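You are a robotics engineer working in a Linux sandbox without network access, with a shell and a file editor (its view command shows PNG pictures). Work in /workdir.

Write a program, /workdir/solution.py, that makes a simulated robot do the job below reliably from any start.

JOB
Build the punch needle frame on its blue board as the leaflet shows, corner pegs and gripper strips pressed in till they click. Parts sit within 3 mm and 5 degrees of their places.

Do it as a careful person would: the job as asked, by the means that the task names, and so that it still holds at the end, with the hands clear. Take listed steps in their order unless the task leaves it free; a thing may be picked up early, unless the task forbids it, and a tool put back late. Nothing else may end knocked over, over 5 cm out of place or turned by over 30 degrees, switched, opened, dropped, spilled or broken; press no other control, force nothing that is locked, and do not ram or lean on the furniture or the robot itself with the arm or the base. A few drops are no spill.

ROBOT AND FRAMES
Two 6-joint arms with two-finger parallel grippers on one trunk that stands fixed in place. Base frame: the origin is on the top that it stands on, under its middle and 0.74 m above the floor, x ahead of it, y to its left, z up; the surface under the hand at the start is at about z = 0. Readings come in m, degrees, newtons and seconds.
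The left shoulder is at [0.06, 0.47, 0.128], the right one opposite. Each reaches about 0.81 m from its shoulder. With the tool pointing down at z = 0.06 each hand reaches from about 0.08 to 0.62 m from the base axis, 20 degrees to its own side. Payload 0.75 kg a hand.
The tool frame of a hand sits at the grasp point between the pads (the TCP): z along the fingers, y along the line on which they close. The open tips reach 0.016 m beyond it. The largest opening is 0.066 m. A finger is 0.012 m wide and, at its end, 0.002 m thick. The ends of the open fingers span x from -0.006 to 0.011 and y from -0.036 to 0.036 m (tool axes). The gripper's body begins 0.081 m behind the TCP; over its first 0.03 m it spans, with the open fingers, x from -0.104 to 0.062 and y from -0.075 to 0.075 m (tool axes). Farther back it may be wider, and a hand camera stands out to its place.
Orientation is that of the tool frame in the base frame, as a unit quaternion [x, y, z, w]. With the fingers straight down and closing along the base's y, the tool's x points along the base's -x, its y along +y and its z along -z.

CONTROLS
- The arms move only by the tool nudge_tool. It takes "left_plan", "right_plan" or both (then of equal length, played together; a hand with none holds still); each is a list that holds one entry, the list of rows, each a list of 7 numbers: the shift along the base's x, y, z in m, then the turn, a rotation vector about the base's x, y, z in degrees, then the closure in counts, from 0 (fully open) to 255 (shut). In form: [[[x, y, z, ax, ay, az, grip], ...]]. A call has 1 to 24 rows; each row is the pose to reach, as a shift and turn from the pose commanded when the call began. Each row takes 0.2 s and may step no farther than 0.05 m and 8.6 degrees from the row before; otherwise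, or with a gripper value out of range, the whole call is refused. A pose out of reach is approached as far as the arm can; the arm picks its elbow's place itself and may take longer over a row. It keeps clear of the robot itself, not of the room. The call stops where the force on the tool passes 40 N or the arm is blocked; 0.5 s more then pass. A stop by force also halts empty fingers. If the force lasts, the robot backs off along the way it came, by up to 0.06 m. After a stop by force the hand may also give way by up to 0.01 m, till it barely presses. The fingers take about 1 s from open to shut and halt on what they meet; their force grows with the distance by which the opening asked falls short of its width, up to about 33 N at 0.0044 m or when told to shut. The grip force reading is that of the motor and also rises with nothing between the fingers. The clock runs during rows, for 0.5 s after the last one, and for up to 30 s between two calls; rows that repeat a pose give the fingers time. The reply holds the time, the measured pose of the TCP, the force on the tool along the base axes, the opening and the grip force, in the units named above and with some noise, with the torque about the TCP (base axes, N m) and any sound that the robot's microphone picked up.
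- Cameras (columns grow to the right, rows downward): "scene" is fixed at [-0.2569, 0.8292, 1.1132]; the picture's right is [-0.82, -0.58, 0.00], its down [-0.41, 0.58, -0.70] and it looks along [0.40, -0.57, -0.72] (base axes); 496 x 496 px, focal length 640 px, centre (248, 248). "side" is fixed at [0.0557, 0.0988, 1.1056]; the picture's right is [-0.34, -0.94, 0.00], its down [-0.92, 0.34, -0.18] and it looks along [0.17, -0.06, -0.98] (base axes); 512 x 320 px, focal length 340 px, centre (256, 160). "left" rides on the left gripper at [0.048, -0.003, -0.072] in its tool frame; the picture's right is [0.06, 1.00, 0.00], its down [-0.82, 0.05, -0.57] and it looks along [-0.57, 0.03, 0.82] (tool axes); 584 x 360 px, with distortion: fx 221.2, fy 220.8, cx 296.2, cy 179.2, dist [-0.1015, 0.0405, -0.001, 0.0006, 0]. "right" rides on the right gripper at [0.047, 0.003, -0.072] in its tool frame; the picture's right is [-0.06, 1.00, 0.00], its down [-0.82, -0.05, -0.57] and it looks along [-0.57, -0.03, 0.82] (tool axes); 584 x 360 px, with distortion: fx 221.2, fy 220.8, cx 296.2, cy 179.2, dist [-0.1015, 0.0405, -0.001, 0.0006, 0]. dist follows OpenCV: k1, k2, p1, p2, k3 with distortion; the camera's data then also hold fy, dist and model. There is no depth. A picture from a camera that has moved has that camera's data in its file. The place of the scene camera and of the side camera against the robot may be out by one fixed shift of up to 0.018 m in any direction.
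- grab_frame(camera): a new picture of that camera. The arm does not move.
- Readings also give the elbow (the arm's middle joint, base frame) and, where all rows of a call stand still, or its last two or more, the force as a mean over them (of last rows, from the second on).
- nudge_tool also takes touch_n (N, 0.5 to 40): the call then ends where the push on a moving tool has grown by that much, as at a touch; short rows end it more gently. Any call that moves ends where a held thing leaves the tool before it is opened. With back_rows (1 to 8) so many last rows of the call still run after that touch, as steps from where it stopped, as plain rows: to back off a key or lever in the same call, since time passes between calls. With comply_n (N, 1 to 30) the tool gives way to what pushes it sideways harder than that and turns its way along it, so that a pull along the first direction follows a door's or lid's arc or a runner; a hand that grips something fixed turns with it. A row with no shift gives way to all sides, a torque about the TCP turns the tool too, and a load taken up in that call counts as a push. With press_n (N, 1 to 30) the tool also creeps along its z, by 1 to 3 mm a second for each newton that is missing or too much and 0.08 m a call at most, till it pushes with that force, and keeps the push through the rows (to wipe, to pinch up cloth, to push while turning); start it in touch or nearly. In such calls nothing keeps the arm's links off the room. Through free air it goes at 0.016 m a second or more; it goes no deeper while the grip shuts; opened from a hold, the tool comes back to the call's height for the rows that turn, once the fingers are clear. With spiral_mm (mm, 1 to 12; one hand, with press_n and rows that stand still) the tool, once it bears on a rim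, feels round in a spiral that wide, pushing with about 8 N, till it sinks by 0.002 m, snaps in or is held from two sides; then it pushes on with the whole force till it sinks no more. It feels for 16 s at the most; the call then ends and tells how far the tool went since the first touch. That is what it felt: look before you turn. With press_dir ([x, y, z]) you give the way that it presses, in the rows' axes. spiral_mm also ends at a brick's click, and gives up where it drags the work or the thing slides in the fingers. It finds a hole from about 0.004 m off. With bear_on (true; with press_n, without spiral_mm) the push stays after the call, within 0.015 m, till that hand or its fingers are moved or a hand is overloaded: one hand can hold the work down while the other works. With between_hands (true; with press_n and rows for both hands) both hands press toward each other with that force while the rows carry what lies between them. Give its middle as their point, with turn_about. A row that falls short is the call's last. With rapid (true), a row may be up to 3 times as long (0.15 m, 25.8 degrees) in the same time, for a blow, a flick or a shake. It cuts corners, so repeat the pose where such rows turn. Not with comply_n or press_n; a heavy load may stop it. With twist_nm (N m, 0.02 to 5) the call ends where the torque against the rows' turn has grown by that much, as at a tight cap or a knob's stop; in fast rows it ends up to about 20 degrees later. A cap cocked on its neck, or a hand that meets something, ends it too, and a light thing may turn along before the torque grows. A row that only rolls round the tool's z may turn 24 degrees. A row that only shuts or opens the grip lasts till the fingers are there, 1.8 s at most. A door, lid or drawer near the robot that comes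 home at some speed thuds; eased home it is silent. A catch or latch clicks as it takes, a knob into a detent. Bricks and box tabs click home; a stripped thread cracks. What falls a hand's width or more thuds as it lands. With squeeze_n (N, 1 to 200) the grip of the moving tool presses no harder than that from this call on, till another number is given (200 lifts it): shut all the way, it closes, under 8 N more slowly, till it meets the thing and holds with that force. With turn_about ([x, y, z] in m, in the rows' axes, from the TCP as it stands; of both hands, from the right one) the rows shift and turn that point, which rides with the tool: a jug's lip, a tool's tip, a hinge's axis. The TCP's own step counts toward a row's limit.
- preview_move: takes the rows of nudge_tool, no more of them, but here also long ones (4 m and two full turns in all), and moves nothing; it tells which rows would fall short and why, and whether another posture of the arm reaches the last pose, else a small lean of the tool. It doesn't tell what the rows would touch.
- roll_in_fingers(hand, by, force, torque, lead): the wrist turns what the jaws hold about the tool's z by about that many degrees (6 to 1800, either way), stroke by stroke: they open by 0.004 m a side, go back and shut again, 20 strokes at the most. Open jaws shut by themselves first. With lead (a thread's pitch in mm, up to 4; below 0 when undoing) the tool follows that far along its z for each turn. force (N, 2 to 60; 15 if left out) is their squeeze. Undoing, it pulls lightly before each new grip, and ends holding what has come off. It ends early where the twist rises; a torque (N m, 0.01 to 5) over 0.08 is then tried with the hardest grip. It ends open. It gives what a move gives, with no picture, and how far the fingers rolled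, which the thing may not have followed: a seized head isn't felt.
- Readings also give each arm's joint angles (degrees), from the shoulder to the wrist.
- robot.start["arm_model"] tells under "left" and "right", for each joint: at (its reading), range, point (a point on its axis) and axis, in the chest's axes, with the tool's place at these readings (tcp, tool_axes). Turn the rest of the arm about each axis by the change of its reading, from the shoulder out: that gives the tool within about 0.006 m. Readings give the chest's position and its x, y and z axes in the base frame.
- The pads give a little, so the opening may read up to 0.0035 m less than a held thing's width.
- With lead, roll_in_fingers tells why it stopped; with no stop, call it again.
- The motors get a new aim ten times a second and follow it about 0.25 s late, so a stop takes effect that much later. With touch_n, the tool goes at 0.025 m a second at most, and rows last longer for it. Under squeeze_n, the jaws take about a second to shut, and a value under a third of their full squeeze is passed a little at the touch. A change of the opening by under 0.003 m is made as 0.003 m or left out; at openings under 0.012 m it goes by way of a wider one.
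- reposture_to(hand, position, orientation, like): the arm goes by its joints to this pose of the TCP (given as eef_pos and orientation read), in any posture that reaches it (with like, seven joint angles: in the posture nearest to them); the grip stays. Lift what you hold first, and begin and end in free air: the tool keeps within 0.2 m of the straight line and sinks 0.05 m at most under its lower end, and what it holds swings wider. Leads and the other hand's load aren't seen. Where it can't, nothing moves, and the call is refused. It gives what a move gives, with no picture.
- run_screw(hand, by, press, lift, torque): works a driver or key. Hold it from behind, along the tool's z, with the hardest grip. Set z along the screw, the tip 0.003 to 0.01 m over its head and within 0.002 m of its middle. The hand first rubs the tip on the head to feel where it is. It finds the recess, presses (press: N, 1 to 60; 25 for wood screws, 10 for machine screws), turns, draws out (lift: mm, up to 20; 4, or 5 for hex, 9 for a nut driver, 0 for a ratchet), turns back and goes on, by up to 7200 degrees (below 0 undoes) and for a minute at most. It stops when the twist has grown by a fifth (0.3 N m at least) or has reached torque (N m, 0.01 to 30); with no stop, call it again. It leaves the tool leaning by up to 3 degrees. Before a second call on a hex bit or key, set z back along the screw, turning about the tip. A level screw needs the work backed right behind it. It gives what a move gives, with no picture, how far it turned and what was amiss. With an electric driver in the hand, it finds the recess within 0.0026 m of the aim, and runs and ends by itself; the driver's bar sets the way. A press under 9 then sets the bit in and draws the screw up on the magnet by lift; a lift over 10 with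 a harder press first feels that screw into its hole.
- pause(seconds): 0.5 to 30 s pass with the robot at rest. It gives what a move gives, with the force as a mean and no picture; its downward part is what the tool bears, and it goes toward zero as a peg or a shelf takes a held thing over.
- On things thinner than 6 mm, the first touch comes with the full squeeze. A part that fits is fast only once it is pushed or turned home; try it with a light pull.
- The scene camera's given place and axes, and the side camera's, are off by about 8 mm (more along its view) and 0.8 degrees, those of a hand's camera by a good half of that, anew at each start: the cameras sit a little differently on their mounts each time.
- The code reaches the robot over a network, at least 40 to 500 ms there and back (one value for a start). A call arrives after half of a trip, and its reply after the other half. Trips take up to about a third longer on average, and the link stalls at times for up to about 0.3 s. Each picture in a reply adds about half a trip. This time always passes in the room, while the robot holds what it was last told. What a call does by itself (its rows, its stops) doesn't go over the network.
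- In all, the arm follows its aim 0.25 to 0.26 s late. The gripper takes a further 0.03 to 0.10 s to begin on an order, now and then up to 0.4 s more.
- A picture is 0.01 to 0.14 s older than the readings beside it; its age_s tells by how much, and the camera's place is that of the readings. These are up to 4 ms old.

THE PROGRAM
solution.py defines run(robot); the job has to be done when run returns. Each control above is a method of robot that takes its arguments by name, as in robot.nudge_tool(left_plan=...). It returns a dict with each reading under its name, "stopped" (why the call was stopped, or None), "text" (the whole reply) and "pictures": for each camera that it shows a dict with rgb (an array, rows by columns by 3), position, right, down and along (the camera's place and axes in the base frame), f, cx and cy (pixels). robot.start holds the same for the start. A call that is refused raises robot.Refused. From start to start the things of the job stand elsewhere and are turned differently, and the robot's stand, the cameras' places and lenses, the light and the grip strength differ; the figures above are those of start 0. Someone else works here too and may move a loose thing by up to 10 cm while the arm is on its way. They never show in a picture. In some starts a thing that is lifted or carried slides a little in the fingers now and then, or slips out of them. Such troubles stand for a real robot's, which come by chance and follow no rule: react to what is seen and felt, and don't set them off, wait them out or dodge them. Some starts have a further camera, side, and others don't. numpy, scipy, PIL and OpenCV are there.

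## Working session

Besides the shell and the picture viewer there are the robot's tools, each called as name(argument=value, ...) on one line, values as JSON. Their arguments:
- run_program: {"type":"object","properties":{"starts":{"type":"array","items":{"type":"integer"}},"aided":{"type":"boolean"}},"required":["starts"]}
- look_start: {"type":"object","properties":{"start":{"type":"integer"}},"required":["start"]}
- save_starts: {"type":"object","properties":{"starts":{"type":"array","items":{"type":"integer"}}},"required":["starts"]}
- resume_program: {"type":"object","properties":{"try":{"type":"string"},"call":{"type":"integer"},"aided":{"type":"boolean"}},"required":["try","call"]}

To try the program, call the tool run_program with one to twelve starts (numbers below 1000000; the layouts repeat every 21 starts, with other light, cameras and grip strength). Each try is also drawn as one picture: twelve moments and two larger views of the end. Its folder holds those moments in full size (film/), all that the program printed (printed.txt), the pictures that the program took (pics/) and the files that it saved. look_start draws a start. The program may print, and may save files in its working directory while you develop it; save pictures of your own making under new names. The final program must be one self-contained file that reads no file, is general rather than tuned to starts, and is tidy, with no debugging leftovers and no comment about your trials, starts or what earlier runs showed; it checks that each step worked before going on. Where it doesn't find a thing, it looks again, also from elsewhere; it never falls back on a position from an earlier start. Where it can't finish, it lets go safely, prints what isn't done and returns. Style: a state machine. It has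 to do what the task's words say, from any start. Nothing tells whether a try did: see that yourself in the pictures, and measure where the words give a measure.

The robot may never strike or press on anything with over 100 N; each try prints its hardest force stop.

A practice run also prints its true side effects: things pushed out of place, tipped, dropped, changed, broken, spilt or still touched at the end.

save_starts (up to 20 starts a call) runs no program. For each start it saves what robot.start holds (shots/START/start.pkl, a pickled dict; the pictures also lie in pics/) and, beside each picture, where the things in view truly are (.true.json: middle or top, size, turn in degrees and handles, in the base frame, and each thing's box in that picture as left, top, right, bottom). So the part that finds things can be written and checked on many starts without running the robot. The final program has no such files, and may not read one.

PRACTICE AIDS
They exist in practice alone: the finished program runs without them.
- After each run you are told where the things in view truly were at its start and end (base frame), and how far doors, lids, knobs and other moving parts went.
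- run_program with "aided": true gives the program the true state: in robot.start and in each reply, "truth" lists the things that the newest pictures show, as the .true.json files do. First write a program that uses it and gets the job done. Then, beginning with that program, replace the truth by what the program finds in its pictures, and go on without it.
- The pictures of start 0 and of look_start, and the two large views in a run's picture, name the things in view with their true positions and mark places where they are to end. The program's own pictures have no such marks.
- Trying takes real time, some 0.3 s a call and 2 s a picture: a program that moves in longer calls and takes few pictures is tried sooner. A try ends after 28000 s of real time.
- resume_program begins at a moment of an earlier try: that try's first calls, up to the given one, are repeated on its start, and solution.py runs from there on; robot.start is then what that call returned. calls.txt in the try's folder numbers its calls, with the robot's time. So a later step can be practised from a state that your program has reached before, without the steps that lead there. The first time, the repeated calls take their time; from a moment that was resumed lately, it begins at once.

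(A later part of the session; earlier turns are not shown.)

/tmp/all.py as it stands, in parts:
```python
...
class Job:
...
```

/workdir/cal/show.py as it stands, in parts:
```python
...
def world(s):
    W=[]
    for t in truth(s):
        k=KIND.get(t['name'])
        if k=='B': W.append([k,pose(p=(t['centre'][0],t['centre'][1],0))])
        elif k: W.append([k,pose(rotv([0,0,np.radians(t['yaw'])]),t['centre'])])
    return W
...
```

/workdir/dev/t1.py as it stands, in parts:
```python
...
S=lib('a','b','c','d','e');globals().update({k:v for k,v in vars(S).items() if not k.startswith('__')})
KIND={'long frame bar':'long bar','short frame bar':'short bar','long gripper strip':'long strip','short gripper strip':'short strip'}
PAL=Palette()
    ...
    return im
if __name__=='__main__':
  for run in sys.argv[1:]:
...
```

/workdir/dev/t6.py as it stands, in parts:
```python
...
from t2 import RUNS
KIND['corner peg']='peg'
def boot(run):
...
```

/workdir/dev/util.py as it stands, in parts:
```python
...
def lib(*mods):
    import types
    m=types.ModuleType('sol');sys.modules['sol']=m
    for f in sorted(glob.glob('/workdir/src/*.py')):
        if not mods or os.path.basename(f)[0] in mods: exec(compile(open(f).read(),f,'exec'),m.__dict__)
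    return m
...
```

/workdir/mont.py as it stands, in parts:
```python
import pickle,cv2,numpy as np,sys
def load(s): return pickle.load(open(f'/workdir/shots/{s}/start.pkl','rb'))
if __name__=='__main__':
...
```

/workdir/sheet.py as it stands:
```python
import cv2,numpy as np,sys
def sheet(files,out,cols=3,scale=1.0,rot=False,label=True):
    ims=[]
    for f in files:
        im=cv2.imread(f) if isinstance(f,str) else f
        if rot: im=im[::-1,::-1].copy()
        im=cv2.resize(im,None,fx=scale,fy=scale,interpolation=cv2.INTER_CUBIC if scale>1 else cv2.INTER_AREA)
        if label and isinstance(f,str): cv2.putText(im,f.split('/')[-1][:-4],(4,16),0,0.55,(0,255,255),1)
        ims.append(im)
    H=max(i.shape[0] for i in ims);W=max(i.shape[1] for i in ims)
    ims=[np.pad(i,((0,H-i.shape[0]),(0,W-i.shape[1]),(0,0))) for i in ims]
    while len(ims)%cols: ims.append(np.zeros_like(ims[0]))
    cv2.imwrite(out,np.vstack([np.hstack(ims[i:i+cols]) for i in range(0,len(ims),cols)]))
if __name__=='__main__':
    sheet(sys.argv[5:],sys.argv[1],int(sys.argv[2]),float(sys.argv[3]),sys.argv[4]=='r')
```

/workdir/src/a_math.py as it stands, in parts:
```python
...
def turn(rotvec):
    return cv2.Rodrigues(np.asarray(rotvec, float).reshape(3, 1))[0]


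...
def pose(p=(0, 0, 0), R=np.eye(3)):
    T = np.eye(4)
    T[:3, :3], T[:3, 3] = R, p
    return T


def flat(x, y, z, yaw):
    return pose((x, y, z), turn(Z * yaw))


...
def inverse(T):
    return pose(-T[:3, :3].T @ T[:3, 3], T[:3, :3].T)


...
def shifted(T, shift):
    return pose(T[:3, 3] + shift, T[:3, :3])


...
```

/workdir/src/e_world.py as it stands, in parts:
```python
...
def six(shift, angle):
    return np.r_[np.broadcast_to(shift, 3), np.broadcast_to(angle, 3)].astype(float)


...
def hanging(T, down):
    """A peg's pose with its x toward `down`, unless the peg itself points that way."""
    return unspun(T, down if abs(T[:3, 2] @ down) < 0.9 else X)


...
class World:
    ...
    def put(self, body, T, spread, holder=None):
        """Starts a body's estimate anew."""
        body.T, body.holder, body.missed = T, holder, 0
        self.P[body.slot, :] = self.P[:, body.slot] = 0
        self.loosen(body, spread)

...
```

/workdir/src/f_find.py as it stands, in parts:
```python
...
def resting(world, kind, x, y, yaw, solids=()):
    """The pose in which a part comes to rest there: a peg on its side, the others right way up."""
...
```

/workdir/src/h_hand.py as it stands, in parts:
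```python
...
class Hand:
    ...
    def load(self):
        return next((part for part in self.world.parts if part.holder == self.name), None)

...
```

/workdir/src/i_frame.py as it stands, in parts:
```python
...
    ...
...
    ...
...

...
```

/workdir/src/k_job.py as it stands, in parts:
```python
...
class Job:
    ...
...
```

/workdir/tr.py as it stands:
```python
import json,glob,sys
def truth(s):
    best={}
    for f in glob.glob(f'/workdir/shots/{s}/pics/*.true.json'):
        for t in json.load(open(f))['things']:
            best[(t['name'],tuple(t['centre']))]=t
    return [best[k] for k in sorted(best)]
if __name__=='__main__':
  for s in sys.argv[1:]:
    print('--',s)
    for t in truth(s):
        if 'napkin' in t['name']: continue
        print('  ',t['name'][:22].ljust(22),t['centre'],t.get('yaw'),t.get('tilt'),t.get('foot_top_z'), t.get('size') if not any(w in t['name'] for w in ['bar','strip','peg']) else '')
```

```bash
s=s.replace('''    holder: str = None
''','''    holder: str = None
    width: float = 0.0
''')
open(f,'w').write(s)

f='/workdir/src/h_hand.py';s=open(f).read()
s=s.replace('''class Setback(Exception):
    """A step went otherwise than planned."""


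''','')
s=s.replace('''    sight = turn(-Y * 16 * DEG) @ Z
''','').replace('''R @ (sight * distance + (0.047, 0, -0.071))''','R @ (SIGHT * distance + CAMERA_PLACE)')
s=s.replace('''    def run(self, postures, **options):
        free = self.arm.run(postures, **options)
        self.take_readings()
        if not free:
            raise Setback(f"the {self.name} arm was stopped: {self.arm.reply['stopped']}")
''','''    def check_load(self):
        part = self.load
        if part and self.arm.width < part.width - 0.005:
            self.world.forget(part)
            raise Setback(f"the {part.kind} slipped out of the {self.name} hand")

    def run(self, postures):
        free = self.arm.run(postures)
        self.take_readings()
        self.check_load()
        if not free:
            raise Setback(f"the {self.name} arm didn't get there: {self.arm.reply['stopped'] or 'out of reach'}")
''')
s=s.replace('''        self.arm.rest()
        self.take_readings()
        frame =''','''        self.arm.rest()
        self.take_readings()
        self.check_load()
        frame =''')
a=s.index('    def see(self');
s=s[:a]+'''    def see(self, *bodies):
        """Looks, and makes sure that these are where they are thought to be."""
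        self.look()
        for body in bodies:
            if body.seen != self.world.clock:
                body.missed = max(body.missed, 2)
                raise Setback(f"the {body.kind} is not where it was")

    def approach(self, goal, opening=FULL_OPENING):
        """Brings the empty hand to a pose, with the other one out of the way."""
        self.other.park()
        self.travel(goal)
        self.open_to(opening)

    def take(self, part, move):
        """From over the part: closes round it, and makes sure that the pads have its width between them."""
        aim = lambda: self.world.locate(part)[0] @ move.grasp.tool
        depth = FINGER_TIP[2] - carry(inverse(move.grasp.tool), part.shape.corners)[:, 2].clip(0).min() + 0.005
        part.failed_grasps.append(move.grasp.tool)
        self.open_to(move.opening)
        self.slide(backed(aim(), depth))
        self.look()
        self.settle(backed(aim(), depth), FINGER_TIP[None], 0.0007, tries=4)
        self.slide(aim(), 0.008)
        self.settle(aim(), FINGER_TIP[None], 0.001, tries=2, scale=np.eye(3))
        self.close()
        if not -0.0037 < self.arm.width - move.grasp.width < 0.0025:
            self.world.loosen(part, SLIPPED if part.holder else MOVED[part.kind])
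            raise Setback(f"the fingers missed the {part.kind}")
        self.world.grip(part, self.name, inverse(move.grasp.tool))
        part.width, part.failed_grasps = move.grasp.width, []
        if part.kind == "peg":
            part.T = hanging(part.T, Z)

    def sink(self, aim, marks, aside):
        """Lines the load up just over an opening and lowers it by the shoulder alone; true if it went in."""
        arm = self.arm
        _, points, axes = arm.chain.forward(arm.q)
        arc = np.cross(axes[1], carry(aim(), marks).mean(0) - points[1])
        rise = arc / arc[2]
        self.settle(shifted(aim(), 0.0035 * rise + aside), marks, 0.0005, 10, np.array([X, Y, (-rise[0], -rise[1], 0.15)]))
        height = lambda: (carry(self.T, marks) - carry(aim(), marks))[:, 2].mean()
        for angle in ((height() + 0.004) / -arc[2] + (arm.play + arm.q - arm.command)[1], 0.45 * DEG, 0.45 * DEG):
            arm.lean(angle)
            self.take_readings()
            if height() < -0.0022:
                break
        self.look()
        return height() < -0.0022

    def push_till_click(self, forces):
        clicks = self.arm.clicks
        for force in forces:
            self.arm.push(force)
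            self.take_readings()
            if self.arm.clicks > clicks:
                return True
        return False

    def let_go(self, opening):
        part = self.load
        self.open_to(opening)
        self.world.rehome(part, None)
        self.world.loosen(part, six(0.002, 0.1) if part.kind == "peg" else six(0.0007, (0.015, 0.015, 0.005)))
        self.slide(backed(self.T, HOVER))

    def park(self):
        if self.side * self.T[1, 3] < 0.36 or self.T[2, 3] < 0.12:
            self.travel(pose((0.28, 0.42 * self.side, 0.16), turn(-Z * self.side * 30 * DEG) @ DOWN))
'''
open(f,'w').write(s)
E
git mv 2>/dev/null; mv src/i_job.py src/k_job.py
cat > src/i_frame.py <<'E'

# ------------------------------------------------------------------ the frame

ENTRY = {"long bar": 0.0, "short bar": BAR_HEIGHT, "peg": SHANK_LENGTH, "long strip": GROOVE_DEPTH, "short strip": GROOVE_DEPTH}
MARKS = {kind: np.outer((1, -1), X * reach) for kind, reach in
         (("long bar", LONG_NOTCH), ("short bar", SHORT_NOTCH), ("long strip", 0.07), ("short strip", 0.055))}
MARKS["peg"] = -SHANK_LENGTH * Z[None]
IN_SLOT = {"long bar": (0.02, 0.02, 0.004), "short bar": (0.003, 0.003, 0.003), "peg": (0.003, 0.003, 0.019),
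           "long strip": (0.002, 0.002, 0.004), "short strip": (0.002, 0.002, 0.004)}
IN_LINE = np.array([0.002, 0.0013, 0.003])


@dataclass(eq=False)
class Slot:
    """A part's place in the frame, and the places of the bars that carry it."""
    kind: str
    nominal: np.ndarray
    hosts: list = field(default_factory=list)
    part: Body = None
    clicked: bool = False
    tries: int = 0


class Frame:
    """The leaflet's steps as slots in their order. The frame stands wherever its first long bar has come to lie."""

    def __init__(self, world):
        self.world, self.site = world, None
        self.longs = [Slot("long bar", flat(0, side * SHORT_NOTCH, BAR_HEIGHT / 2, 0)) for side in (1, -1)]
        self.shorts = [Slot("short bar", flat(end * LONG_NOTCH, 0, BAR_HEIGHT / 2, np.pi / 2), self.longs) for end in (1, -1)]
        pegs = [Slot("peg", bar.nominal @ pose((end * SHORT_NOTCH, 0, BAR_HEIGHT / 2)), [bar]) for bar in self.shorts for end in (1, -1)]
        strips = [Slot(bar.kind.replace("bar", "strip"), bar.nominal @ pose(Z * ((BAR_HEIGHT + STRIP_HEIGHT) / 2 - GROOVE_DEPTH)), [bar])
                  for bar in self.longs + self.shorts]
        self.slots = self.longs + self.shorts + pegs + strips

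    def choose_site(self):
        """A place on the felt that the building arm reaches well and that few parts have to leave."""
        board = self.world.board.T

        def cost(site):
            covered = sum(self.overlaps(site, SITE_HALF + 0.01, part) for part in self.world.loose_parts() if part.kind != "long bar")
            return covered + ((site[1, 3] - 0.17) / 0.06) ** 2 + 10 * (site[1, 3] < 0.11)

        ends = FELT_HALF[1] - SITE_HALF[0] - 0.015
        self.site = min((board @ flat(-0.02, along, BOARD_TOP, np.pi / 2) for along in np.arange(-0.1, ends, 0.005)), key=cost)

    @staticmethod
    def overlaps(T, half, part):
        """Whether a part reaches into the rectangle of these half sizes round T."""
        corners = part.shape.corners
        points = carry(inverse(T) @ part.T, np.linspace(corners[:4], corners[4:], 25).reshape(-1, 3))
        return (abs(points[:, :2]) < half).all(1).any()

    def bar_pose(self, slot):
        """The pose of the bar in a slot, taken the way round that the slot has."""
        T = slot.part.T
        return T if T[:3, 0] @ (self.site @ slot.nominal)[:3, 0] > 0 else T @ HALF_TURN

    def follow_bars(self):
        first = next((slot for slot in self.longs if slot.part and slot.part.placed), None)
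        if first:
            self.site = levelled(self.bar_pose(first)) @ inverse(first.nominal)

    def seat(self, slot):
        """Where the part of a slot has to end, by the bars that are there."""
        self.follow_bars()
        if not slot.hosts:
            return self.site @ slot.nominal
        if len(slot.hosts) == 1:
            return self.bar_pose(slot.hosts[0]) @ inverse(slot.hosts[0].nominal) @ slot.nominal
        a, b = (carry(self.bar_pose(host), X * slot.nominal[0, 3]) for host in slot.hosts)
        return flat(*(a + b) / 2, np.arctan2(*(a - b)[1::-1]))

    def goals(self, slot):
        """The seat in each turn that the part may have in it."""
        seat = self.seat(slot)
        return [(0.0, seat @ pose(R=turn(Z * yaw * DEG))) for yaw in range(0, 360, 30 if slot.kind == "peg" else 180)]

    def misfit(self, slot, part):
        """How far a part's ends are from their places: along the slot, across it and in height."""
        T, marks = inverse(self.seat(slot)) @ part.T, MARKS[slot.kind]
        if T[2, 2] < 0.95:
            return np.full(3, np.inf)
        return abs(carry(T if T[0, 0] > 0 else T @ HALF_TURN, marks) - marks).max(0)

    def parts(self):
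        return [slot.part for slot in self.slots if slot.part and slot.part.placed]

    def review(self):
        """Notes which part is in which slot. What has clicked, or carries something, stays while it is seen there."""
        for slot in self.slots:
            carried = all(host.part for host in slot.hosts)
            if slot.part and slot.part.placed:
                held_fast = slot.clicked or any(other.part for other in self.slots if slot in other.hosts)
                slot.part.placed = carried and (self.misfit(slot, slot.part) < np.add(IN_SLOT[slot.kind], 0.005 * held_fast)).all()
            if not (slot.part and slot.part.placed):
                slot.clicked, slot.part = False, None
                for part in self.world.loose_parts() if carried else ():
                    if not slot.part and part.kind == slot.kind and (self.misfit(slot, part) < IN_SLOT[slot.kind]).all():
                        slot.part, part.placed = part, True

    def is_done(self, slot):
        if slot.part is None or "bar" not in slot.kind:
            return slot.clicked
        if slot.hosts or all(short.part for short in self.shorts):
            return True
        return (self.misfit(slot, slot.part) < IN_LINE * (1 + 0.15 * slot.tries)).all()

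    def undone(self):
        return [slot for slot in self.slots if not self.is_done(slot)]

    def step(self):
        """The slots that are left of the leaflet's present step."""
        undone = self.undone()
        return [slot for slot in undone if slot.kind == undone[0].kind]

    def blockers(self, slot):
        seat, half = self.seat(slot), SHAPES[slot.kind].high[:2] + 0.008
        return [part for part in self.world.loose_parts() if self.overlaps(seat, half, part)]

    def loosen(self):
        """Work on the frame may have shifted it a little."""
        self.world.loosen_together(self.parts(), six((0.003, 0.003, 0), (0, 0, 0.015)), self.site[:3, 3])
E
cat > src/j_tactics.py <<'E'

# ------------------------------------------------------------------ tactics

BUILDER, FEEDER = HANDS
DETOUR = 5.0


def cheapest(options):
    """The option, a move or a tuple that begins with one, that costs least."""
    return min(options, key=lambda option: (option[0] if isinstance(option, tuple) else option).cost)


def plus(move, cost):
    return replace(move, cost=move.cost + cost)


class Tactics:
    """Finds each part's way to its slot: straight there, by way of the other hand, or by way of a better place."""

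    def __init__(self, world, planner, frame):
        self.world, self.planner, self.frame = world, planner, frame

    def free_slots(self, part):
        """The slots of the present step that this part could go into now."""
        return [slot for slot in self.frame.step() if slot.kind == part.kind and not slot.part
                and all(blocker is part for blocker in self.frame.blockers(slot))]

    def seats(self, part):
        return [goal for slot in self.free_slots(part) for goal in self.frame.goals(slot)]

    def resting_places(self, part, hand, up):
        """Poses on free ground, with the face `up` up, where the hand that needs the part next reaches it."""
        next_hand = BUILDER if part.kind != "peg" and up[2, 2] > 0.5 else FEEDER
        goals = []
        for cost, x, y, yaw in self.planner.spots(part, {hand, next_hand}, self.frame.site):
            for T in (resting(self.world, part.kind, x, y, yaw + flip) for flip in (0, np.pi)):
                if part.kind == "peg":
                    tip = carry(T, MARKS["peg"][0])
                    goals += [(cost + 10, pose(tip, turn(-T[:3, 1] * 50 * DEG)) @ pose(-tip) @ T)]
                    cost += min(10, cheapest(Move(self.planner.awkwardness(FEEDER, T @ g.tool)) for g in shank_grasps()).cost)
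                else:
                    T = shifted(T, Z * (abs(up[:3, 2] @ part.shape.high) - part.shape.high[2])) @ inverse(up)
                goals.append((cost, T))
        return goals

    def shifting(self, part, hands=HANDS):
        """The best way to take a part in order to set it down elsewhere."""
        up = np.eye(4) if part.kind == "peg" else side_up(part.T)
        moves = [self.planner.best_pick([hand], part, any_grasps(part), self.resting_places(part, hand, up))
                 for hand in hands if self.planner.best_pick([hand], part, any_grasps(part))]
        return plus(cheapest(moves + [Move()]), DETOUR * (1 + part.moves))

    def fetching(self, part, hands=HANDS):
        """The best way to take a part, whether it is wanted now or only in the way."""
        planner, seats, feeder = self.planner, self.seats(part), [hand for hand in hands if hand == FEEDER]
        if not seats:
            direct = Move()
        elif part.kind != "peg":
            up = side_up(part.T)
            if up[2, 2] > 0.5:
                direct = planner.best_pick(hands, part, beam_grasps(part, up), seats)
            else:
                direct = planner.best_pick(hands, part, beam_grasps(part, up, best_at=0.042))
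        elif part.T[2, 2] > 0.9:
            direct = planner.best_pick(hands, part, upright_peg_grasps(), seats)
        else:
            direct = planner.best_pick(feeder, part, shank_grasps() if part.T[2, 2] > -0.9 else [])
        return direct if direct.cost < DETOUR else cheapest([direct, self.shifting(part, hands)])

    def next_pick(self):
        """A part that is wanted; else one that blocks a slot; else a neighbour that leaves the fingers no room."""
        step, loose = self.frame.step(), self.world.loose_parts()
        wanted = [part for part in loose if part.kind == step[0].kind]
        groups = [[part for part in wanted if self.free_slots(part)], min(map(self.frame.blockers, step), key=len)]
        crowded = [part.T for part in wanted + groups[1]] + [self.frame.seat(slot) for slot in step]
        nearness = lambda part: part.shape.distance(carry(inverse(part.T), np.array(crowded)[:, :3, 3])).min()
        groups += [[part] for part in sorted(loose, key=nearness) if part.kind != step[0].kind and nearness(part) < 0.05]
        for group in groups:
            move, part = cheapest([(self.fetching(part), part) for part in group] + [(Move(), None)])
            if move:
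                return move, part
        return Move(), None

    def fitting(self, part):
        """The best slot for a held part, if the hand has it from above."""
        held = Grasp(inverse(part.T), part.width)
        slots = self.free_slots(part) if part.T[2, 2] < -0.8 else []
        return cheapest([(self.planner.best_place(part.holder, part, held, self.frame.goals(slot)), slot) for slot in slots] + [(Move(), None)])

    def handing(self, part):
        """The best way for the other hand to take a held part from above, or at least a quarter turn nearer to it."""
        taker, seats = other_hand(part.holder), self.seats(part)
        if part.T[2, 2] < -0.8 or not seats:
            return Move()
        if part.kind == "peg":
            grasps = [g for g in upright_peg_grasps() if self.planner.best_place(taker, part, g, seats, DETOUR)]
        else:
            grasps = beam_grasps(part, np.eye(4) if part.T[2, 2] < 0.7 else pose(R=turn(X * np.pi / 2)))
        return self.planner.best_meeting(part, grasps)

    def setting_down(self, part):
        up = np.eye(4) if part.kind == "peg" else side_up(pose(R=DOWN) @ part.T)
        goals = self.resting_places(part, part.holder, up)
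        return plus(self.planner.best_place(part.holder, part, Grasp(inverse(part.T), part.width), goals), DETOUR * (1 + part.moves))
E
cat > src/k_job.py <<'E'

# ------------------------------------------------------------------ the job

SURVEY_VIEWS = ((0.28, 0.02, -90, 15), (0.28, 0.16, -90, 0), (0.3, 0.3, -90, 0), (0.3, 0.44, -90, 0),
                (0.42, 0.36, 0, 0), (0.38, 0.1, 0, 10), (0.2, 0.14, 0, 0), (0.09, 0.17, 0, -10))
SEARCH_PLACES = np.array([(x, y, 0.01) for x in (0.03, 0.15, 0.27, 0.39, 0.5) for y in np.linspace(-0.6, 0.6, 9)])
PUSHES = {"peg": (14, 20, 26), "long strip": (26, 32), "short strip": (26, 32)}
PINS_SHOWN = 0.003
MOST_STEPS, MOST_SETBACKS, MOST_SEARCHES = 500, 50, 150


class Job:
    """The state machine. Each state is a method that does one step, checks it and returns the next state.

    survey -> choose -> check | search | examine | pick | hand_over | set_down | fit | adjust | press -> choose ...
    -> inspect -> finish. A setback in any state leads to recover, and from there to choose again."""

    def __init__(self, robot):
        arms = {name: Arm(robot, name) for name in HANDS}
        self.world, self.palette = World(arms, robot.start), Palette()
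        self.planner, self.frame = Planner(self.world), Frame(self.world)
        self.tactics = Tactics(self.world, self.planner, self.frame)
        self.hands = {name: Hand(arms[name], self.world, self.planner, self.palette) for name in HANDS}
        for name, hand in self.hands.items():
            hand.other = self.hands[other_hand(name)]
        self.searches, self.setbacks = np.zeros(len(SEARCH_PLACES)), 0

    def run(self, state):
        for _ in range(MOST_STEPS):
            if state is None or self.setbacks > MOST_SETBACKS:
                break
            try:
                state = state()
            except Setback as setback:
                print(f"Setback: {setback}.")
                self.setbacks += 1
                state = self.recover
        self.finish()

    def view(self, target, distance, facing=Z):
        """Takes a picture of the target with the hand that can do it best; None if neither can."""
        move = self.planner.best_view(target, distance, facing)
        if move:
            self.hands[move.hand].approach(move.goal)
            return self.hands[move.hand].look()

    def survey(self):
        """Sweeps the bench with both hand cameras, and finds the board and the parts."""
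        world, sweeps = self.world, []
        for hand in self.hands.values():
            sweeps.append([])
            for x, y, yaw, slant in SURVEY_VIEWS:
                jitter = world.rng.uniform(-0.005, 0.005, 3) * min(self.setbacks, 4)
                hand.approach(viewpoint((x, y * hand.side, 0) + jitter, yaw * hand.side * DEG, 0.32, slant * DEG))
                sweeps[-1].append(hand.snap())
            world.learn_mount(sweeps[-1])
        pictures = sum(sweeps, [])
        for picture in pictures:
            world.observe(picture)
        if not find_board(world, pictures):
            raise Setback("the board was not found")
        for sweep in sweeps:
            lock_on_board(world, sweep)
        for picture in pictures:
            world.observe(picture)
        find_parts(world, pictures)
        for picture in pictures:
            world.observe(picture)
        self.frame.choose_site()
        return self.choose

    def choose(self):
        """Decides from what is known what has to be done next."""
        world, frame = self.world, self.frame
        if frame.site is None:
            return self.survey
        frame.review()
        for part in world.parts:
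            if part.holder:
                return self.choose_for_load(part)
        for part in world.parts:
            if part.T is not None and part.missed >= 2:
                return partial(self.check, part)
        if not frame.step():
            return self.inspect
        for part in world.parts:
            wanted = part.kind == frame.step()[0].kind and not any(other.kind == part.kind for other in world.loose_parts())
            if part.T is None and (wanted or part.last_place is not None):
                return partial(self.search, part)
        for slot in frame.step():
            if slot.part and (slot.kind == "long bar" or slot.kind == "peg" or slot.tries < 2):
                return partial(self.adjust if slot.kind == "long bar" else self.press, slot)
            if slot.part:
                slot.part.placed = slot.part.pins_known = False
                part, slot.part, slot.tries = slot.part, None, 0
                return partial(self.pick, part, self.tactics.fetching(part))
        for part in world.loose_parts():
            if part.kind == frame.step()[0].kind and "strip" in part.kind and not part.pins_known:
                return partial(self.examine, part)
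        move, part = self.tactics.next_pick()
        if not move:
            for part in world.loose_parts():
                if part.kind == frame.step()[0].kind:
                    part.missed = 2
            raise Setback(f"no way to bring a {frame.step()[0].kind} to its place was found")
        return partial(self.pick, part, move)

    def choose_for_load(self, part):
        fitting, slot = self.tactics.fitting(part)
        options = [(fitting, partial(self.fit, slot)), (self.tactics.handing(part), self.hand_over)]
        if cheapest(options)[0].cost > DETOUR:
            options.append((self.tactics.setting_down(part), self.set_down))
        move, state = cheapest(options)
        if not move:
            raise Setback(f"no place for the {part.kind} in hand was found")
        return partial(state, part, move)

    def check(self, part):
        """Looks closely at a part that pictures have failed to show; if it is gone, looks round its place."""
        world, pictures = self.world, []
        for distance, facing in ((0.17, Z), (0.24, unit(Z - 0.4 * X))):
            world.loosen(part, MOVED[part.kind] * (0.3 if part.placed else 1))
            pictures += filter(None, [self.view(part.T[:3, 3], distance, facing)])
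            if pictures and part.seen == world.clock:
                return self.choose
        world.forget(part)
        if pictures:
            find_parts(world, pictures)
        return self.choose

    def search(self, part):
        """Looks for a part, first round its last place and then wherever it has looked least."""
        if self.searches.sum() > MOST_SEARCHES:
            return None
        centre = self.world.board.T[:3, 3] if part.last_place is None else part.last_place
        pictures = []
        for index in np.argsort(norm(SEARCH_PLACES - centre, axis=1) + 0.2 * self.searches)[:2]:
            self.searches[index] += 1
            pictures += filter(None, [self.view(SEARCH_PLACES[index], 0.23)])
        if pictures:
            find_parts(self.world, pictures)
        return self.choose

    def examine(self, part):
        """Finds which face of a strip bears the pins."""
        rolls, ribbing = [pose(R=turn(X * quarter * np.pi / 2)) for quarter in range(4)], np.zeros(4)
        for distance, side in ((0.14, 1), (0.14, -1), (0.12, 0)):
            across = unit(np.cross(Z, part.T[:3, 0]))
            picture = self.view(part.T[:3, 3], distance, unit(Z + side * across))
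            if picture and part.seen != self.world.clock:
                part.missed = 2
                return self.choose
            if picture:
                ribbing = np.maximum(ribbing, [picture.ribbing(part.shape, part.T @ roll) for roll in rolls])
            if ribbing.max() > 2 * PINS_SHOWN:
                break
        face = rolls[ribbing.argmax()] if ribbing.max() > PINS_SHOWN else side_up(part.T) @ rolls[2]
        part.T, part.pins_known = part.T @ face, True
        self.world.loosen(part, six(0.001, 0.01))
        return self.choose

    def pick(self, part, move):
        """Goes over a part, plans anew from the close view, and takes it."""
        for _ in range(3):
            if not move:
                raise Setback(f"the fingers have no room round the {part.kind}")
            hand, planned = self.hands[move.hand], backed(part.T @ move.grasp.tool, HOVER)
            hand.approach(planned)
            hand.see(part)
            move = self.tactics.fetching(part, [hand.name])
            if move and (abs(step_between(planned, backed(part.T @ move.grasp.tool, HOVER))) < six(0.02, 0.3)).all():
                hand.take(part, move)
                hand.slide(hand.raised(hand.T))
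                hand.look()
                break
        return self.choose

    def hand_over(self, part, move):
        giver, taker = self.hands[part.holder], self.hands[move.hand]
        taker.park()
        giver.travel(move.goal @ inverse(part.T))
        giver.see(part)
        taker.travel(backed(self.world.locate(part)[0] @ move.grasp.tool, 2 * HOVER))
        taker.open_to(0.05)
        taker.slide(backed(self.world.locate(part)[0] @ move.grasp.tool, HOVER))
        taker.see(part)
        opening = part.width + 0.02
        taker.take(part, move)
        giver.open_to(opening)
        giver.slide(backed(giver.T, HOVER))
        giver.look()
        taker.look()
        giver.slide(backed(giver.T, HOVER))
        giver.park()
        return self.choose

    def set_down(self, part, move):
        hand = self.hands[part.holder]
        aim = lambda height: shifted(move.goal, Z * height) @ inverse(part.T)
        hand.other.park()
        hand.travel(aim(0.03))
        hand.look()
        hand.slide(aim(0.002), 0.008)
        hand.settle(aim(0.001), carry(part.T, MARKS[part.kind]), 0.0015, tries=3, scale=np.diag([0.5, 0.5, 1]))
        hand.let_go(move.opening)
        part.moves += 1
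        hand.open_to(FULL_OPENING)
        hand.see(part)
        return self.choose

    def aim_for(self, slot, part, move):
        """The tool's pose for the held part standing at some height over its seat, by the latest looks."""
        spin = inverse(self.frame.seat(slot)) @ move.goal
        return lambda height: self.frame.seat(slot) @ pose(Z * height) @ spin @ inverse(part.T)

    def fit(self, slot, part, move):
        """Brings the held part into its slot, and presses it in if it is to click."""
        hand, aim, entry = self.hands[part.holder], self.aim_for(slot, part, move), ENTRY[slot.kind]
        hand.other.park()
        hand.travel(aim(entry + 0.025))
        hand.see(part, *(host.part for host in slot.hosts))
        if slot.kind == "long bar":
            self.lay(hand, aim)
        elif slot.kind == "short bar":
            self.lap(hand, aim)
        else:
            self.insert(hand, partial(aim, entry))
            slot.clicked = hand.push_till_click(PUSHES[slot.kind])
        return self.release(hand, slot, move.opening)

    def lay(self, hand, aim):
        hand.slide(aim(0.004))
        for _ in range(2):
            hand.look()
            marks, axes = carry(hand.load.T, MARKS["long bar"]), self.frame.site[:3, :3]
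            hand.settle(aim(0.0015), marks, 0.0004, tries=8, scale=axes * (0.5, 1, 0.2))

    def lap(self, hand, aim):
        """Lowers a short bar into both notches at once."""
        part = hand.load
        for _ in range(4):
            for height in (BAR_HEIGHT + 0.004, BAR_HEIGHT / 2 + 0.004):
                hand.slide(aim(height), 0.004)
                hand.look()
                hand.settle(aim(height), carry(part.T, MARKS[part.kind]), 0.0005, scale=np.diag([1, 1, 0.2]))
            hand.slide(aim(-0.002), 0.003)
            self.frame.loosen()
            hand.look()
            marks = carry(part.T, MARKS[part.kind])
            if (carry(hand.T, marks) - carry(aim(0), marks))[:, 2].max() < 0.004:
                return
        raise Setback("the short bar didn't drop into the notches")

    def insert(self, hand, aim):
        """Feels a peg into its hole or a strip into its groove, trying a little aside after a miss."""
        part = hand.load
        for attempt in range(8):
            hand.slide(shifted(aim(), Z * 0.005), 0.006)
            hand.look()
            aside = turn(Z * 2.4 * attempt) @ X * 0.0007 * (attempt > 1)
            if hand.sink(aim, carry(part.T, MARKS[part.kind]), aside):
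                return
            hand.slide(shifted(aim(), Z * 0.016), 0.006)
            hand.look()
        raise Setback(f"the {part.kind} didn't find its way in")

    def release(self, hand, slot, opening):
        """Leaves the held part in the slot, and looks how the frame stands now."""
        part = hand.load
        hand.let_go(opening)
        slot.part, part.placed = part, True
        self.frame.loosen()
        hand.open_to(FULL_OPENING)
        hand.look()
        if "bar" in slot.kind:
            hand.slide(shifted(hand.T, Z * 0.04))
            hand.look()
        return self.choose

    def adjust(self, slot):
        """Shifts the second long bar where it lies till it is in line with the first."""
        part, slot.tries = slot.part, slot.tries + 1
        move = self.planner.best_pick(HANDS, part, beam_grasps(part, np.eye(4)))
        if not move:
            raise Setback("the fingers have no room round the long bar")
        hand = self.hands[move.hand]
        hand.approach(backed(part.T @ move.grasp.tool, HOVER))
        hand.see(part)
        goal = max((goal for _, goal in self.frame.goals(slot)), key=lambda T: T[:3, 0] @ part.T[:3, 0])
        hand.take(part, move)
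        self.lay(hand, self.aim_for(slot, part, Move(goal=goal)))
        return self.release(hand, slot, move.opening)

    def press(self, slot):
        """Presses a peg or a strip home with the shut fingertips."""
        part, slot.tries = slot.part, slot.tries + 1
        move = self.planner.best_pick(HANDS, part, fingertip_presses(part))
        if not move:
            raise Setback(f"the fingers have no room over the {part.kind}")
        hand = self.hands[move.hand]
        aim = lambda: part.T @ move.grasp.tool
        hand.approach(backed(aim(), HOVER))
        hand.see(part)
        hand.close()
        hand.slide(backed(aim(), 0.012))
        hand.look()
        hand.settle(backed(aim(), 0.006), FINGER_TIP[None], 0.001, tries=4)
        hand.slide(backed(aim(), -0.001), 0.003)
        slot.clicked = hand.push_till_click((26, 32, 38))
        hand.slide(backed(hand.T, HOVER))
        self.world.loosen(part, six((0, 0, 0.005 if part.kind == "peg" else 0.001), 0.005))
        self.frame.loosen()
        hand.open_to(FULL_OPENING)
        hand.look()
        return self.choose

    def recover(self):
        """Frees the hands from whatever they ran into; a hand that has its load keeps it."""
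        for hand in sorted(self.hands.values(), key=lambda hand: hand.load is not None):
            hand.arm.rest()
            hand.take_readings()
            hand.check_load()
            if hand.load:
                hand.slide(hand.raised(hand.T))
                self.world.loosen(hand.load, SLIPPED)
                hand.look()
            elif hand.other.load or hand.raised(hand.T)[2, 3] > hand.T[2, 3]:
                hand.open_to(hand.arm.width + 0.012)
                hand.slide(backed(hand.T, HOVER))
        self.frame.loosen() if self.frame.parts() else None
        return self.choose

    def inspect(self):
        """Looks the whole frame over once more."""
        for end in (1, -1):
            self.view(carry(self.frame.site, X * end * 0.07), 0.2)
        self.frame.review()
        return self.choose if self.frame.undone() else None

    def finish(self):
        """Puts down what is still held, takes the hands clear, and tells what isn't done."""
        for hand in self.hands.values():
            try:
                move = hand.load and self.tactics.setting_down(hand.load)
                if move:
                    self.set_down(hand.load, move)
                hand.park()
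            except Setback as setback:
                print(f"Setback: {setback}.")
        undone = [slot.kind for slot in self.frame.undone()]
        print("Not done: " + ", ".join(undone) + "." if undone else "The frame is built.")


def run(robot):
    job = Job(robot)
    job.run(job.survey)
E
cat src/*.py > /tmp/all.py; python3 -m pyflakes /tmp/all.py 2>&1 | head; python3 -c "import ast;ast.parse(open('/tmp/all.py').read())"; wc -l /tmp/all.py
```

```text
python3.13: No module named pyflakes
2238 /tmp/all.py
```

```bash
cd /workdir/dev; export OMP_NUM_THREADS=1; grep -n "KIND" t1.py | head -3; cat > plansim.py <<'E'
from util import *
import time
S=lib();globals().update({k:v for k,v in S.__dict__.items() if k[0]!='_'})
KIND={'long frame bar':'long bar','short frame bar':'short bar','long gripper strip':'long strip','short gripper strip':'short strip','corner peg':'peg'}
class R: pass
def world_of(s,flip=0):
    r=R();r.start=pickle.load(open(f'/workdir/shots/{s}/start.pkl','rb'));S.Palette=lambda:None
    job=Job(r);W=job.world;T=truth(s)
    b=[t for t in T if 'board' in t['name']][0];W.put(W.board,flat(*b['centre'][:2],0,0),six(0,0))
    for t in T:
        if t['name'] not in KIND: continue
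        k=KIND[t['name']];p=next(p for p in W.parts if p.kind==k and p.T is None);x,y,z=t['centre'];yaw=np.radians(t['yaw'])
        if k=='peg':
            if t['tilt']<20: P=pose((x,y,z+.0035))
            else:
                yaw+=flip*np.pi;P=resting(W,k,x+.0035*np.cos(yaw),y+.0035*np.sin(yaw),yaw)
        else:
            P=resting(W,k,x,y,yaw)
            if t['tilt']>60: P=shifted(P,Z*.001)@pose(R=turn(X*np.pi/2*(1-2*flip)))
        W.put(p,P,six(0,0));p.pins_known=True
    job.frame.choose_site();return job
def sim(s,flip=0,verbose=False):
    job=world_of(s,flip);W=job.world;out=[];job.frame.site;worst=0;t0=time.time();n=0
    while n<120:
        n+=1
        try: st=job.choose()
        except Setback as e: out.append('!!'+str(e));break
        if not isinstance(st,partial): break
        name=st.func.__name__;*slot,part,m=st.args;i=W.bodies.index(part)
        if name=='pick':
            part.holder=m.hand;part.T=inverse(m.grasp.tool);part.width=m.grasp.width;part.last=1
            if part.kind=='peg':part.T=hanging(part.T,Z)
            out.append(f'{i}{m.hand[0].upper()}{m.cost:.1f}')
        elif name=='hand_over':
            part.holder=m.hand;part.T=inverse(m.grasp.tool);part.width=m.grasp.width;out[-1]+=f'>H{m.cost:.1f}'
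            if part.kind=='peg':part.T=hanging(part.T,Z)
        else:
            part.holder=None;part.T=m.goal
            if name=='fit': slot[0].part=part;part.placed=True;slot[0].clicked='bar' not in part.kind;out[-1]+=f'>F{m.cost:.1f}'
            else:
                part.moves+=1;out[-1]+=f'>S({m.goal[0,3]:.2f},{m.goal[1,3]:.2f})'
                if part.kind=='peg':part.T=hanging(part.T,-Z)
        if part.holder: W.last_q[part.holder]=W.chains[part.holder].inverse(m.goal@m.grasp.tool if name=='hand_over' else LAST[i]@m.grasp.tool)
        for j,b in enumerate(W.bodies):
            if not b.holder: LAST[j]=b.T
    print(s,'y0 %.2f'%job.frame.site[1,3],'undone',len(job.frame.undone()),'%ds'%(time.time()-t0),' '.join(out),flush=True)
LAST={}
if __name__=='__main__':
    for a in sys.argv[1:]:
        s=int(a);j=world_of(s%21,s//21);LAST.update({k:b.T for k,b in enumerate(j.world.bodies)});sim(s%21,s//21)
E
(python3 plansim.py 0 1 2 3 4 5 6 7 8 9 10 > /tmp/p0.txt 2>&1 & python3 plansim.py 11 12 13 14 15 16 17 18 19 20 > /tmp/p1.txt 2>&1; wait); cat /tmp/p0.txt /tmp/p1.txt
```

```text
4:KIND={'long frame bar':'long bar','short frame bar':'short bar','long gripper strip':'long strip','short gripper strip':'short strip'}
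26:        elif t['name'] in KIND:
27:            b=next(b for b in W.parts if b.kind==KIND[t['name']] and b.T is None)
0 y0 0.15 undone 0 2s 1L0.2>F0.1 2L0.2>F0.1 3L0.2>F0.1 4L0.2>F0.1 11R1.0>H0.8>F0.7 9R1.1>H0.8>F0.7 10R1.1>F0.7 12R1.2>H0.8>F0.7 5R3.6>F2.7 6R6.4>S(0.27,-0.03) 6L1.0>F0.9 7R1.2>F1.1 8R6.4>S(0.24,-0.03) 8L1.0>F0.9
1 y0 0.13 undone 0 2s 2L0.2>F0.1 1L0.3>F0.1 3L0.2>F0.1 4L0.2>F0.1 10R0.2>H0.8>F0.7 12R0.3>H0.8>F0.7 11R0.6>H0.8>F0.7 9R6.2>S(0.33,-0.18) 9R0.7>H0.8>F0.7 5R3.1>F2.3 6L4.5>F2.3 7L0.2>H0.4>F0.9 8R6.4>S(0.24,-0.04) 8L1.0>F0.9
2 y0 0.13 undone 0 3s 1L0.2>F0.1 2L0.2>F0.1 3L0.2>F0.1 4L0.2>F0.1 9R0.1>H0.8>F0.7 11R1.8>H0.8>F0.7 10R5.2>H0.8>F0.7 12R6.3>S(0.29,-0.21) 12R0.1>H0.8>F0.7 6R3.1>F2.3 5R7.3>S(0.10,0.00) 5L2.4>F0.9 7R1.0>F0.9 8R7.2>S(0.24,-0.04) 8L1.0>F0.9
3 y0 0.17 undone 0 2s 1L0.2>F0.1 4L6.4>S(0.14,0.23) 2L0.2>F0.1 3L0.2>F0.1 4L0.2>F0.1 12R0.1>H0.8>F0.7 11R1.1>H0.8>F0.7 9R1.7>H0.8>F0.7 10R3.0>H0.8>F0.7 5R5.0>F2.8 6R6.3>S(0.26,-0.03) 6L1.0>F0.9 7R3.2>F2.3 8R6.2>S(0.24,-0.02) 8L1.0>F0.9
4 y0 0.17 undone 0 1s 2L0.2>F0.1 7L5.9>S(0.38,0.39) 1L1.7>F0.1 3L0.2>F0.1 4L0.2>F0.1 9R0.1>H0.8>F0.7 11R0.1>H0.8>F0.7 12R0.1>H0.8>F0.7 10R3.9>H0.8>F0.7 6L3.1>F2.3 5L4.6>F2.3 7L1.0>F0.9 8R3.2>F2.4
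5 y0 0.17 undone 0 2s 1L9.6>S(0.10,0.23) 2L0.2>F0.1 4L6.5>S(0.03,0.21) 1L0.2>F0.1 3L0.2>F0.1 4L0.2>F0.1 10R0.1>H0.8>F0.7 11R0.1>H0.8>F0.7 12R0.1>H0.8>F0.7 9R0.7>H0.8>F0.7 5R5.0>F2.7 6R6.5>S(0.10,0.00) 6L1.0>F0.9 7L1.0>F0.9 8R3.2>F2.3
6 y0 0.13 undone 0 2s 2L0.2>F0.1 1L0.3>F0.1 3L0.2>F0.1 4L0.2>F0.1 9R0.1>H0.8>F0.7 11R0.1>H0.8>F0.7 10R0.1>H0.8>F0.7 12R1.5>H0.8>F0.7 6R3.1>F2.3 5L4.7>F2.3 7R1.0>F0.9 8R4.7>H0.4>F0.9
7 y0 0.13 undone 5 2s 2L0.2>F0.1 1L0.2>F0.1 3L0.2>F0.1 4L0.2>F0.1 9R0.2>H0.8>F0.7 11R5.6>S(0.38,-0.21) 11R0.1>H0.8>F0.7 10R7.7>S(0.21,-0.21) 10R0.1>H0.8>F0.7 !!no way to bring a peg to its place was found
8 y0 0.21 undone 0 2s 1L0.2>F0.1 2L0.2>F0.1 3L0.2>F0.1 4L1.6>F0.1 9R0.1>H0.8>F0.7 12R0.6>H0.8>F0.7 10R0.7>H0.8>F0.7 11R1.2>H0.8>F0.7 6R6.3>S(0.26,-0.03) 6L1.0>F0.9 5R6.4>S(0.26,-0.03) 5L1.0>F0.9 7L1.0>F0.9 8R6.1>S(0.21,-0.02) 8L1.0>F0.9
9 y0 0.13 undone 0 2s 2L0.2>F0.1 1L1.7>F0.1 3L0.2>F0.1 4L0.2>F0.1 9R0.1>H0.8>F0.7 10R0.1>H0.8>F0.7 11R0.1>H0.8>F0.7 12R0.7>H0.8>F0.7 5R3.1>F2.3 6L4.5>F2.3 8R1.0>F0.9 7L4.3>F0.9
10 y0 0.15 undone 0 2s 1L0.2>F0.1 2L0.2>F0.1 4L0.2>F0.1 3L0.2>F0.1 9R0.1>H0.8>F0.7 10R0.1>H0.8>F0.7 11R0.2>H0.8>F0.7 12R6.4>S(0.38,-0.22) 12R0.1>H0.8>F0.7 5R3.6>F2.7 6R6.5>S(0.26,-0.03) 6L1.0>F0.9 7R1.2>F1.0 8R6.5>S(0.24,-0.03) 8L1.0>F0.9
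11 y0 0.13 undone 0 2s 2L0.2>F0.1 1L0.3>F0.1 3L0.2>F0.1 4L0.2>F0.1 10R0.6>H0.8>F0.7 11R1.0>H0.8>F0.7 9R1.2>H0.8>F0.7 12R6.3>H0.8>F0.7 6R3.1>F2.3 5R6.5>S(0.10,0.00) 5L1.0>F0.9 7R1.0>F0.9 8R7.3>S(0.24,-0.04) 8L1.0>F0.9
12 y0 0.13 undone 0 2s 2L0.2>F0.1 1L2.9>F0.1 3L0.2>F0.1 4L0.2>F0.1 10R0.1>H0.8>F0.7 12R0.4>H0.8>F0.7 9R0.6>H0.8>F0.7 11R5.7>S(0.36,-0.21) 11R0.1>H0.8>F0.7 5R3.1>F2.3 6L3.2>F2.3 7R1.0>F0.9 8R6.5>S(0.24,-0.04) 8L1.0>F0.9
13 y0 0.17 undone 5 2s 1L0.2>F0.1 4L6.4>S(0.14,0.23) 2L0.2>F0.1 3L0.2>F0.1 4L0.2>F0.1 9R0.1>H0.8>F0.7 10R0.1>H0.8>F0.7 11R9.1>S(0.38,-0.16) 11R0.1>H0.8>F0.7 !!no way to bring a peg to its place was found
14 y0 0.13 undone 5 1s 2L0.2>F0.1 1L2.7>F0.1 3L0.2>F0.1 4L0.2>F0.1 10R0.1>H0.8>F0.7 9R0.3>H0.8>F0.7 12R2.4>H0.8>F0.7 !!no way to bring a peg to its place was found
15 y0 0.13 undone 0 2s 2L0.2>F0.1 1L0.2>F0.1 3L0.2>F0.1 7L5.9>S(0.30,0.32) 4L0.2>F0.1 9R0.1>H0.8>F0.7 11R0.1>H0.8>F0.7 12R0.1>H0.8>F0.7 10R3.2>H0.8>F0.7 5R3.1>F2.3 6L4.5>F2.3 7L1.0>F0.9 8R7.5>S(0.24,-0.04) 8L1.0>F0.9
16 y0 0.17 undone 5 2s 1L0.2>F0.1 4L6.4>S(0.14,0.23) 2L1.0>F0.1 3L0.2>F0.1 4L0.2>F0.1 9R0.3>H0.8>F0.7 12R1.2>H0.8>F0.7 11R5.7>S(0.35,-0.42) 11R0.1>H0.8>F0.7 !!no way to bring a peg to its place was found
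17 y0 0.19 undone 0 2s 2L0.2>F0.1 1L0.4>F0.1 3L0.2>F0.1 4L0.2>F0.1 12R0.1>H0.8>F0.7 9R0.2>H0.8>F0.7 10R0.7>H0.8>F0.7 11R0.7>H0.8>F0.7 6L3.3>F2.3 5R6.4>S(0.10,0.00) 5L1.0>F0.9 7L1.0>F0.9 8R6.0>F3.1
18 y0 0.13 undone 0 2s 2L0.2>F0.1 1L0.3>F0.1 3L0.2>F0.1 4L0.2>F0.1 12R0.3>H0.8>F0.7 11R0.3>H0.8>F0.7 10R0.6>H0.8>F0.7 9R2.3>H0.8>F0.7 5R3.1>F2.3 6L4.5>F2.3 7R1.0>F0.9 8R6.4>S(0.24,-0.04) 8L1.0>F0.9
19 y0 0.17 undone 5 1s 1L0.2>F0.1 2L0.2>F0.1 3L0.2>F0.1 4L0.2>F0.1 11R0.1>H0.8>F0.7 12R0.1>H0.8>F0.7 9R2.6>H0.8>F0.7 !!no way to bring a peg to its place was found
20 y0 0.17 undone 0 3s 1L0.2>F0.1 4L6.4>S(0.14,0.23) 2L0.2>F0.1 3L0.2>F0.1 4L0.2>F0.1 9R0.1>H0.8>F0.7 10R0.1>H0.8>F0.7 11R0.3>H0.8>F0.7 12R5.7>S(0.35,-0.31) 12R0.1>H0.8>F0.7 5R5.0>F2.8 6R6.4>S(0.27,-0.02) 6L1.0>F0.9 7L3.1>F2.3 8R3.2>F2.3
```

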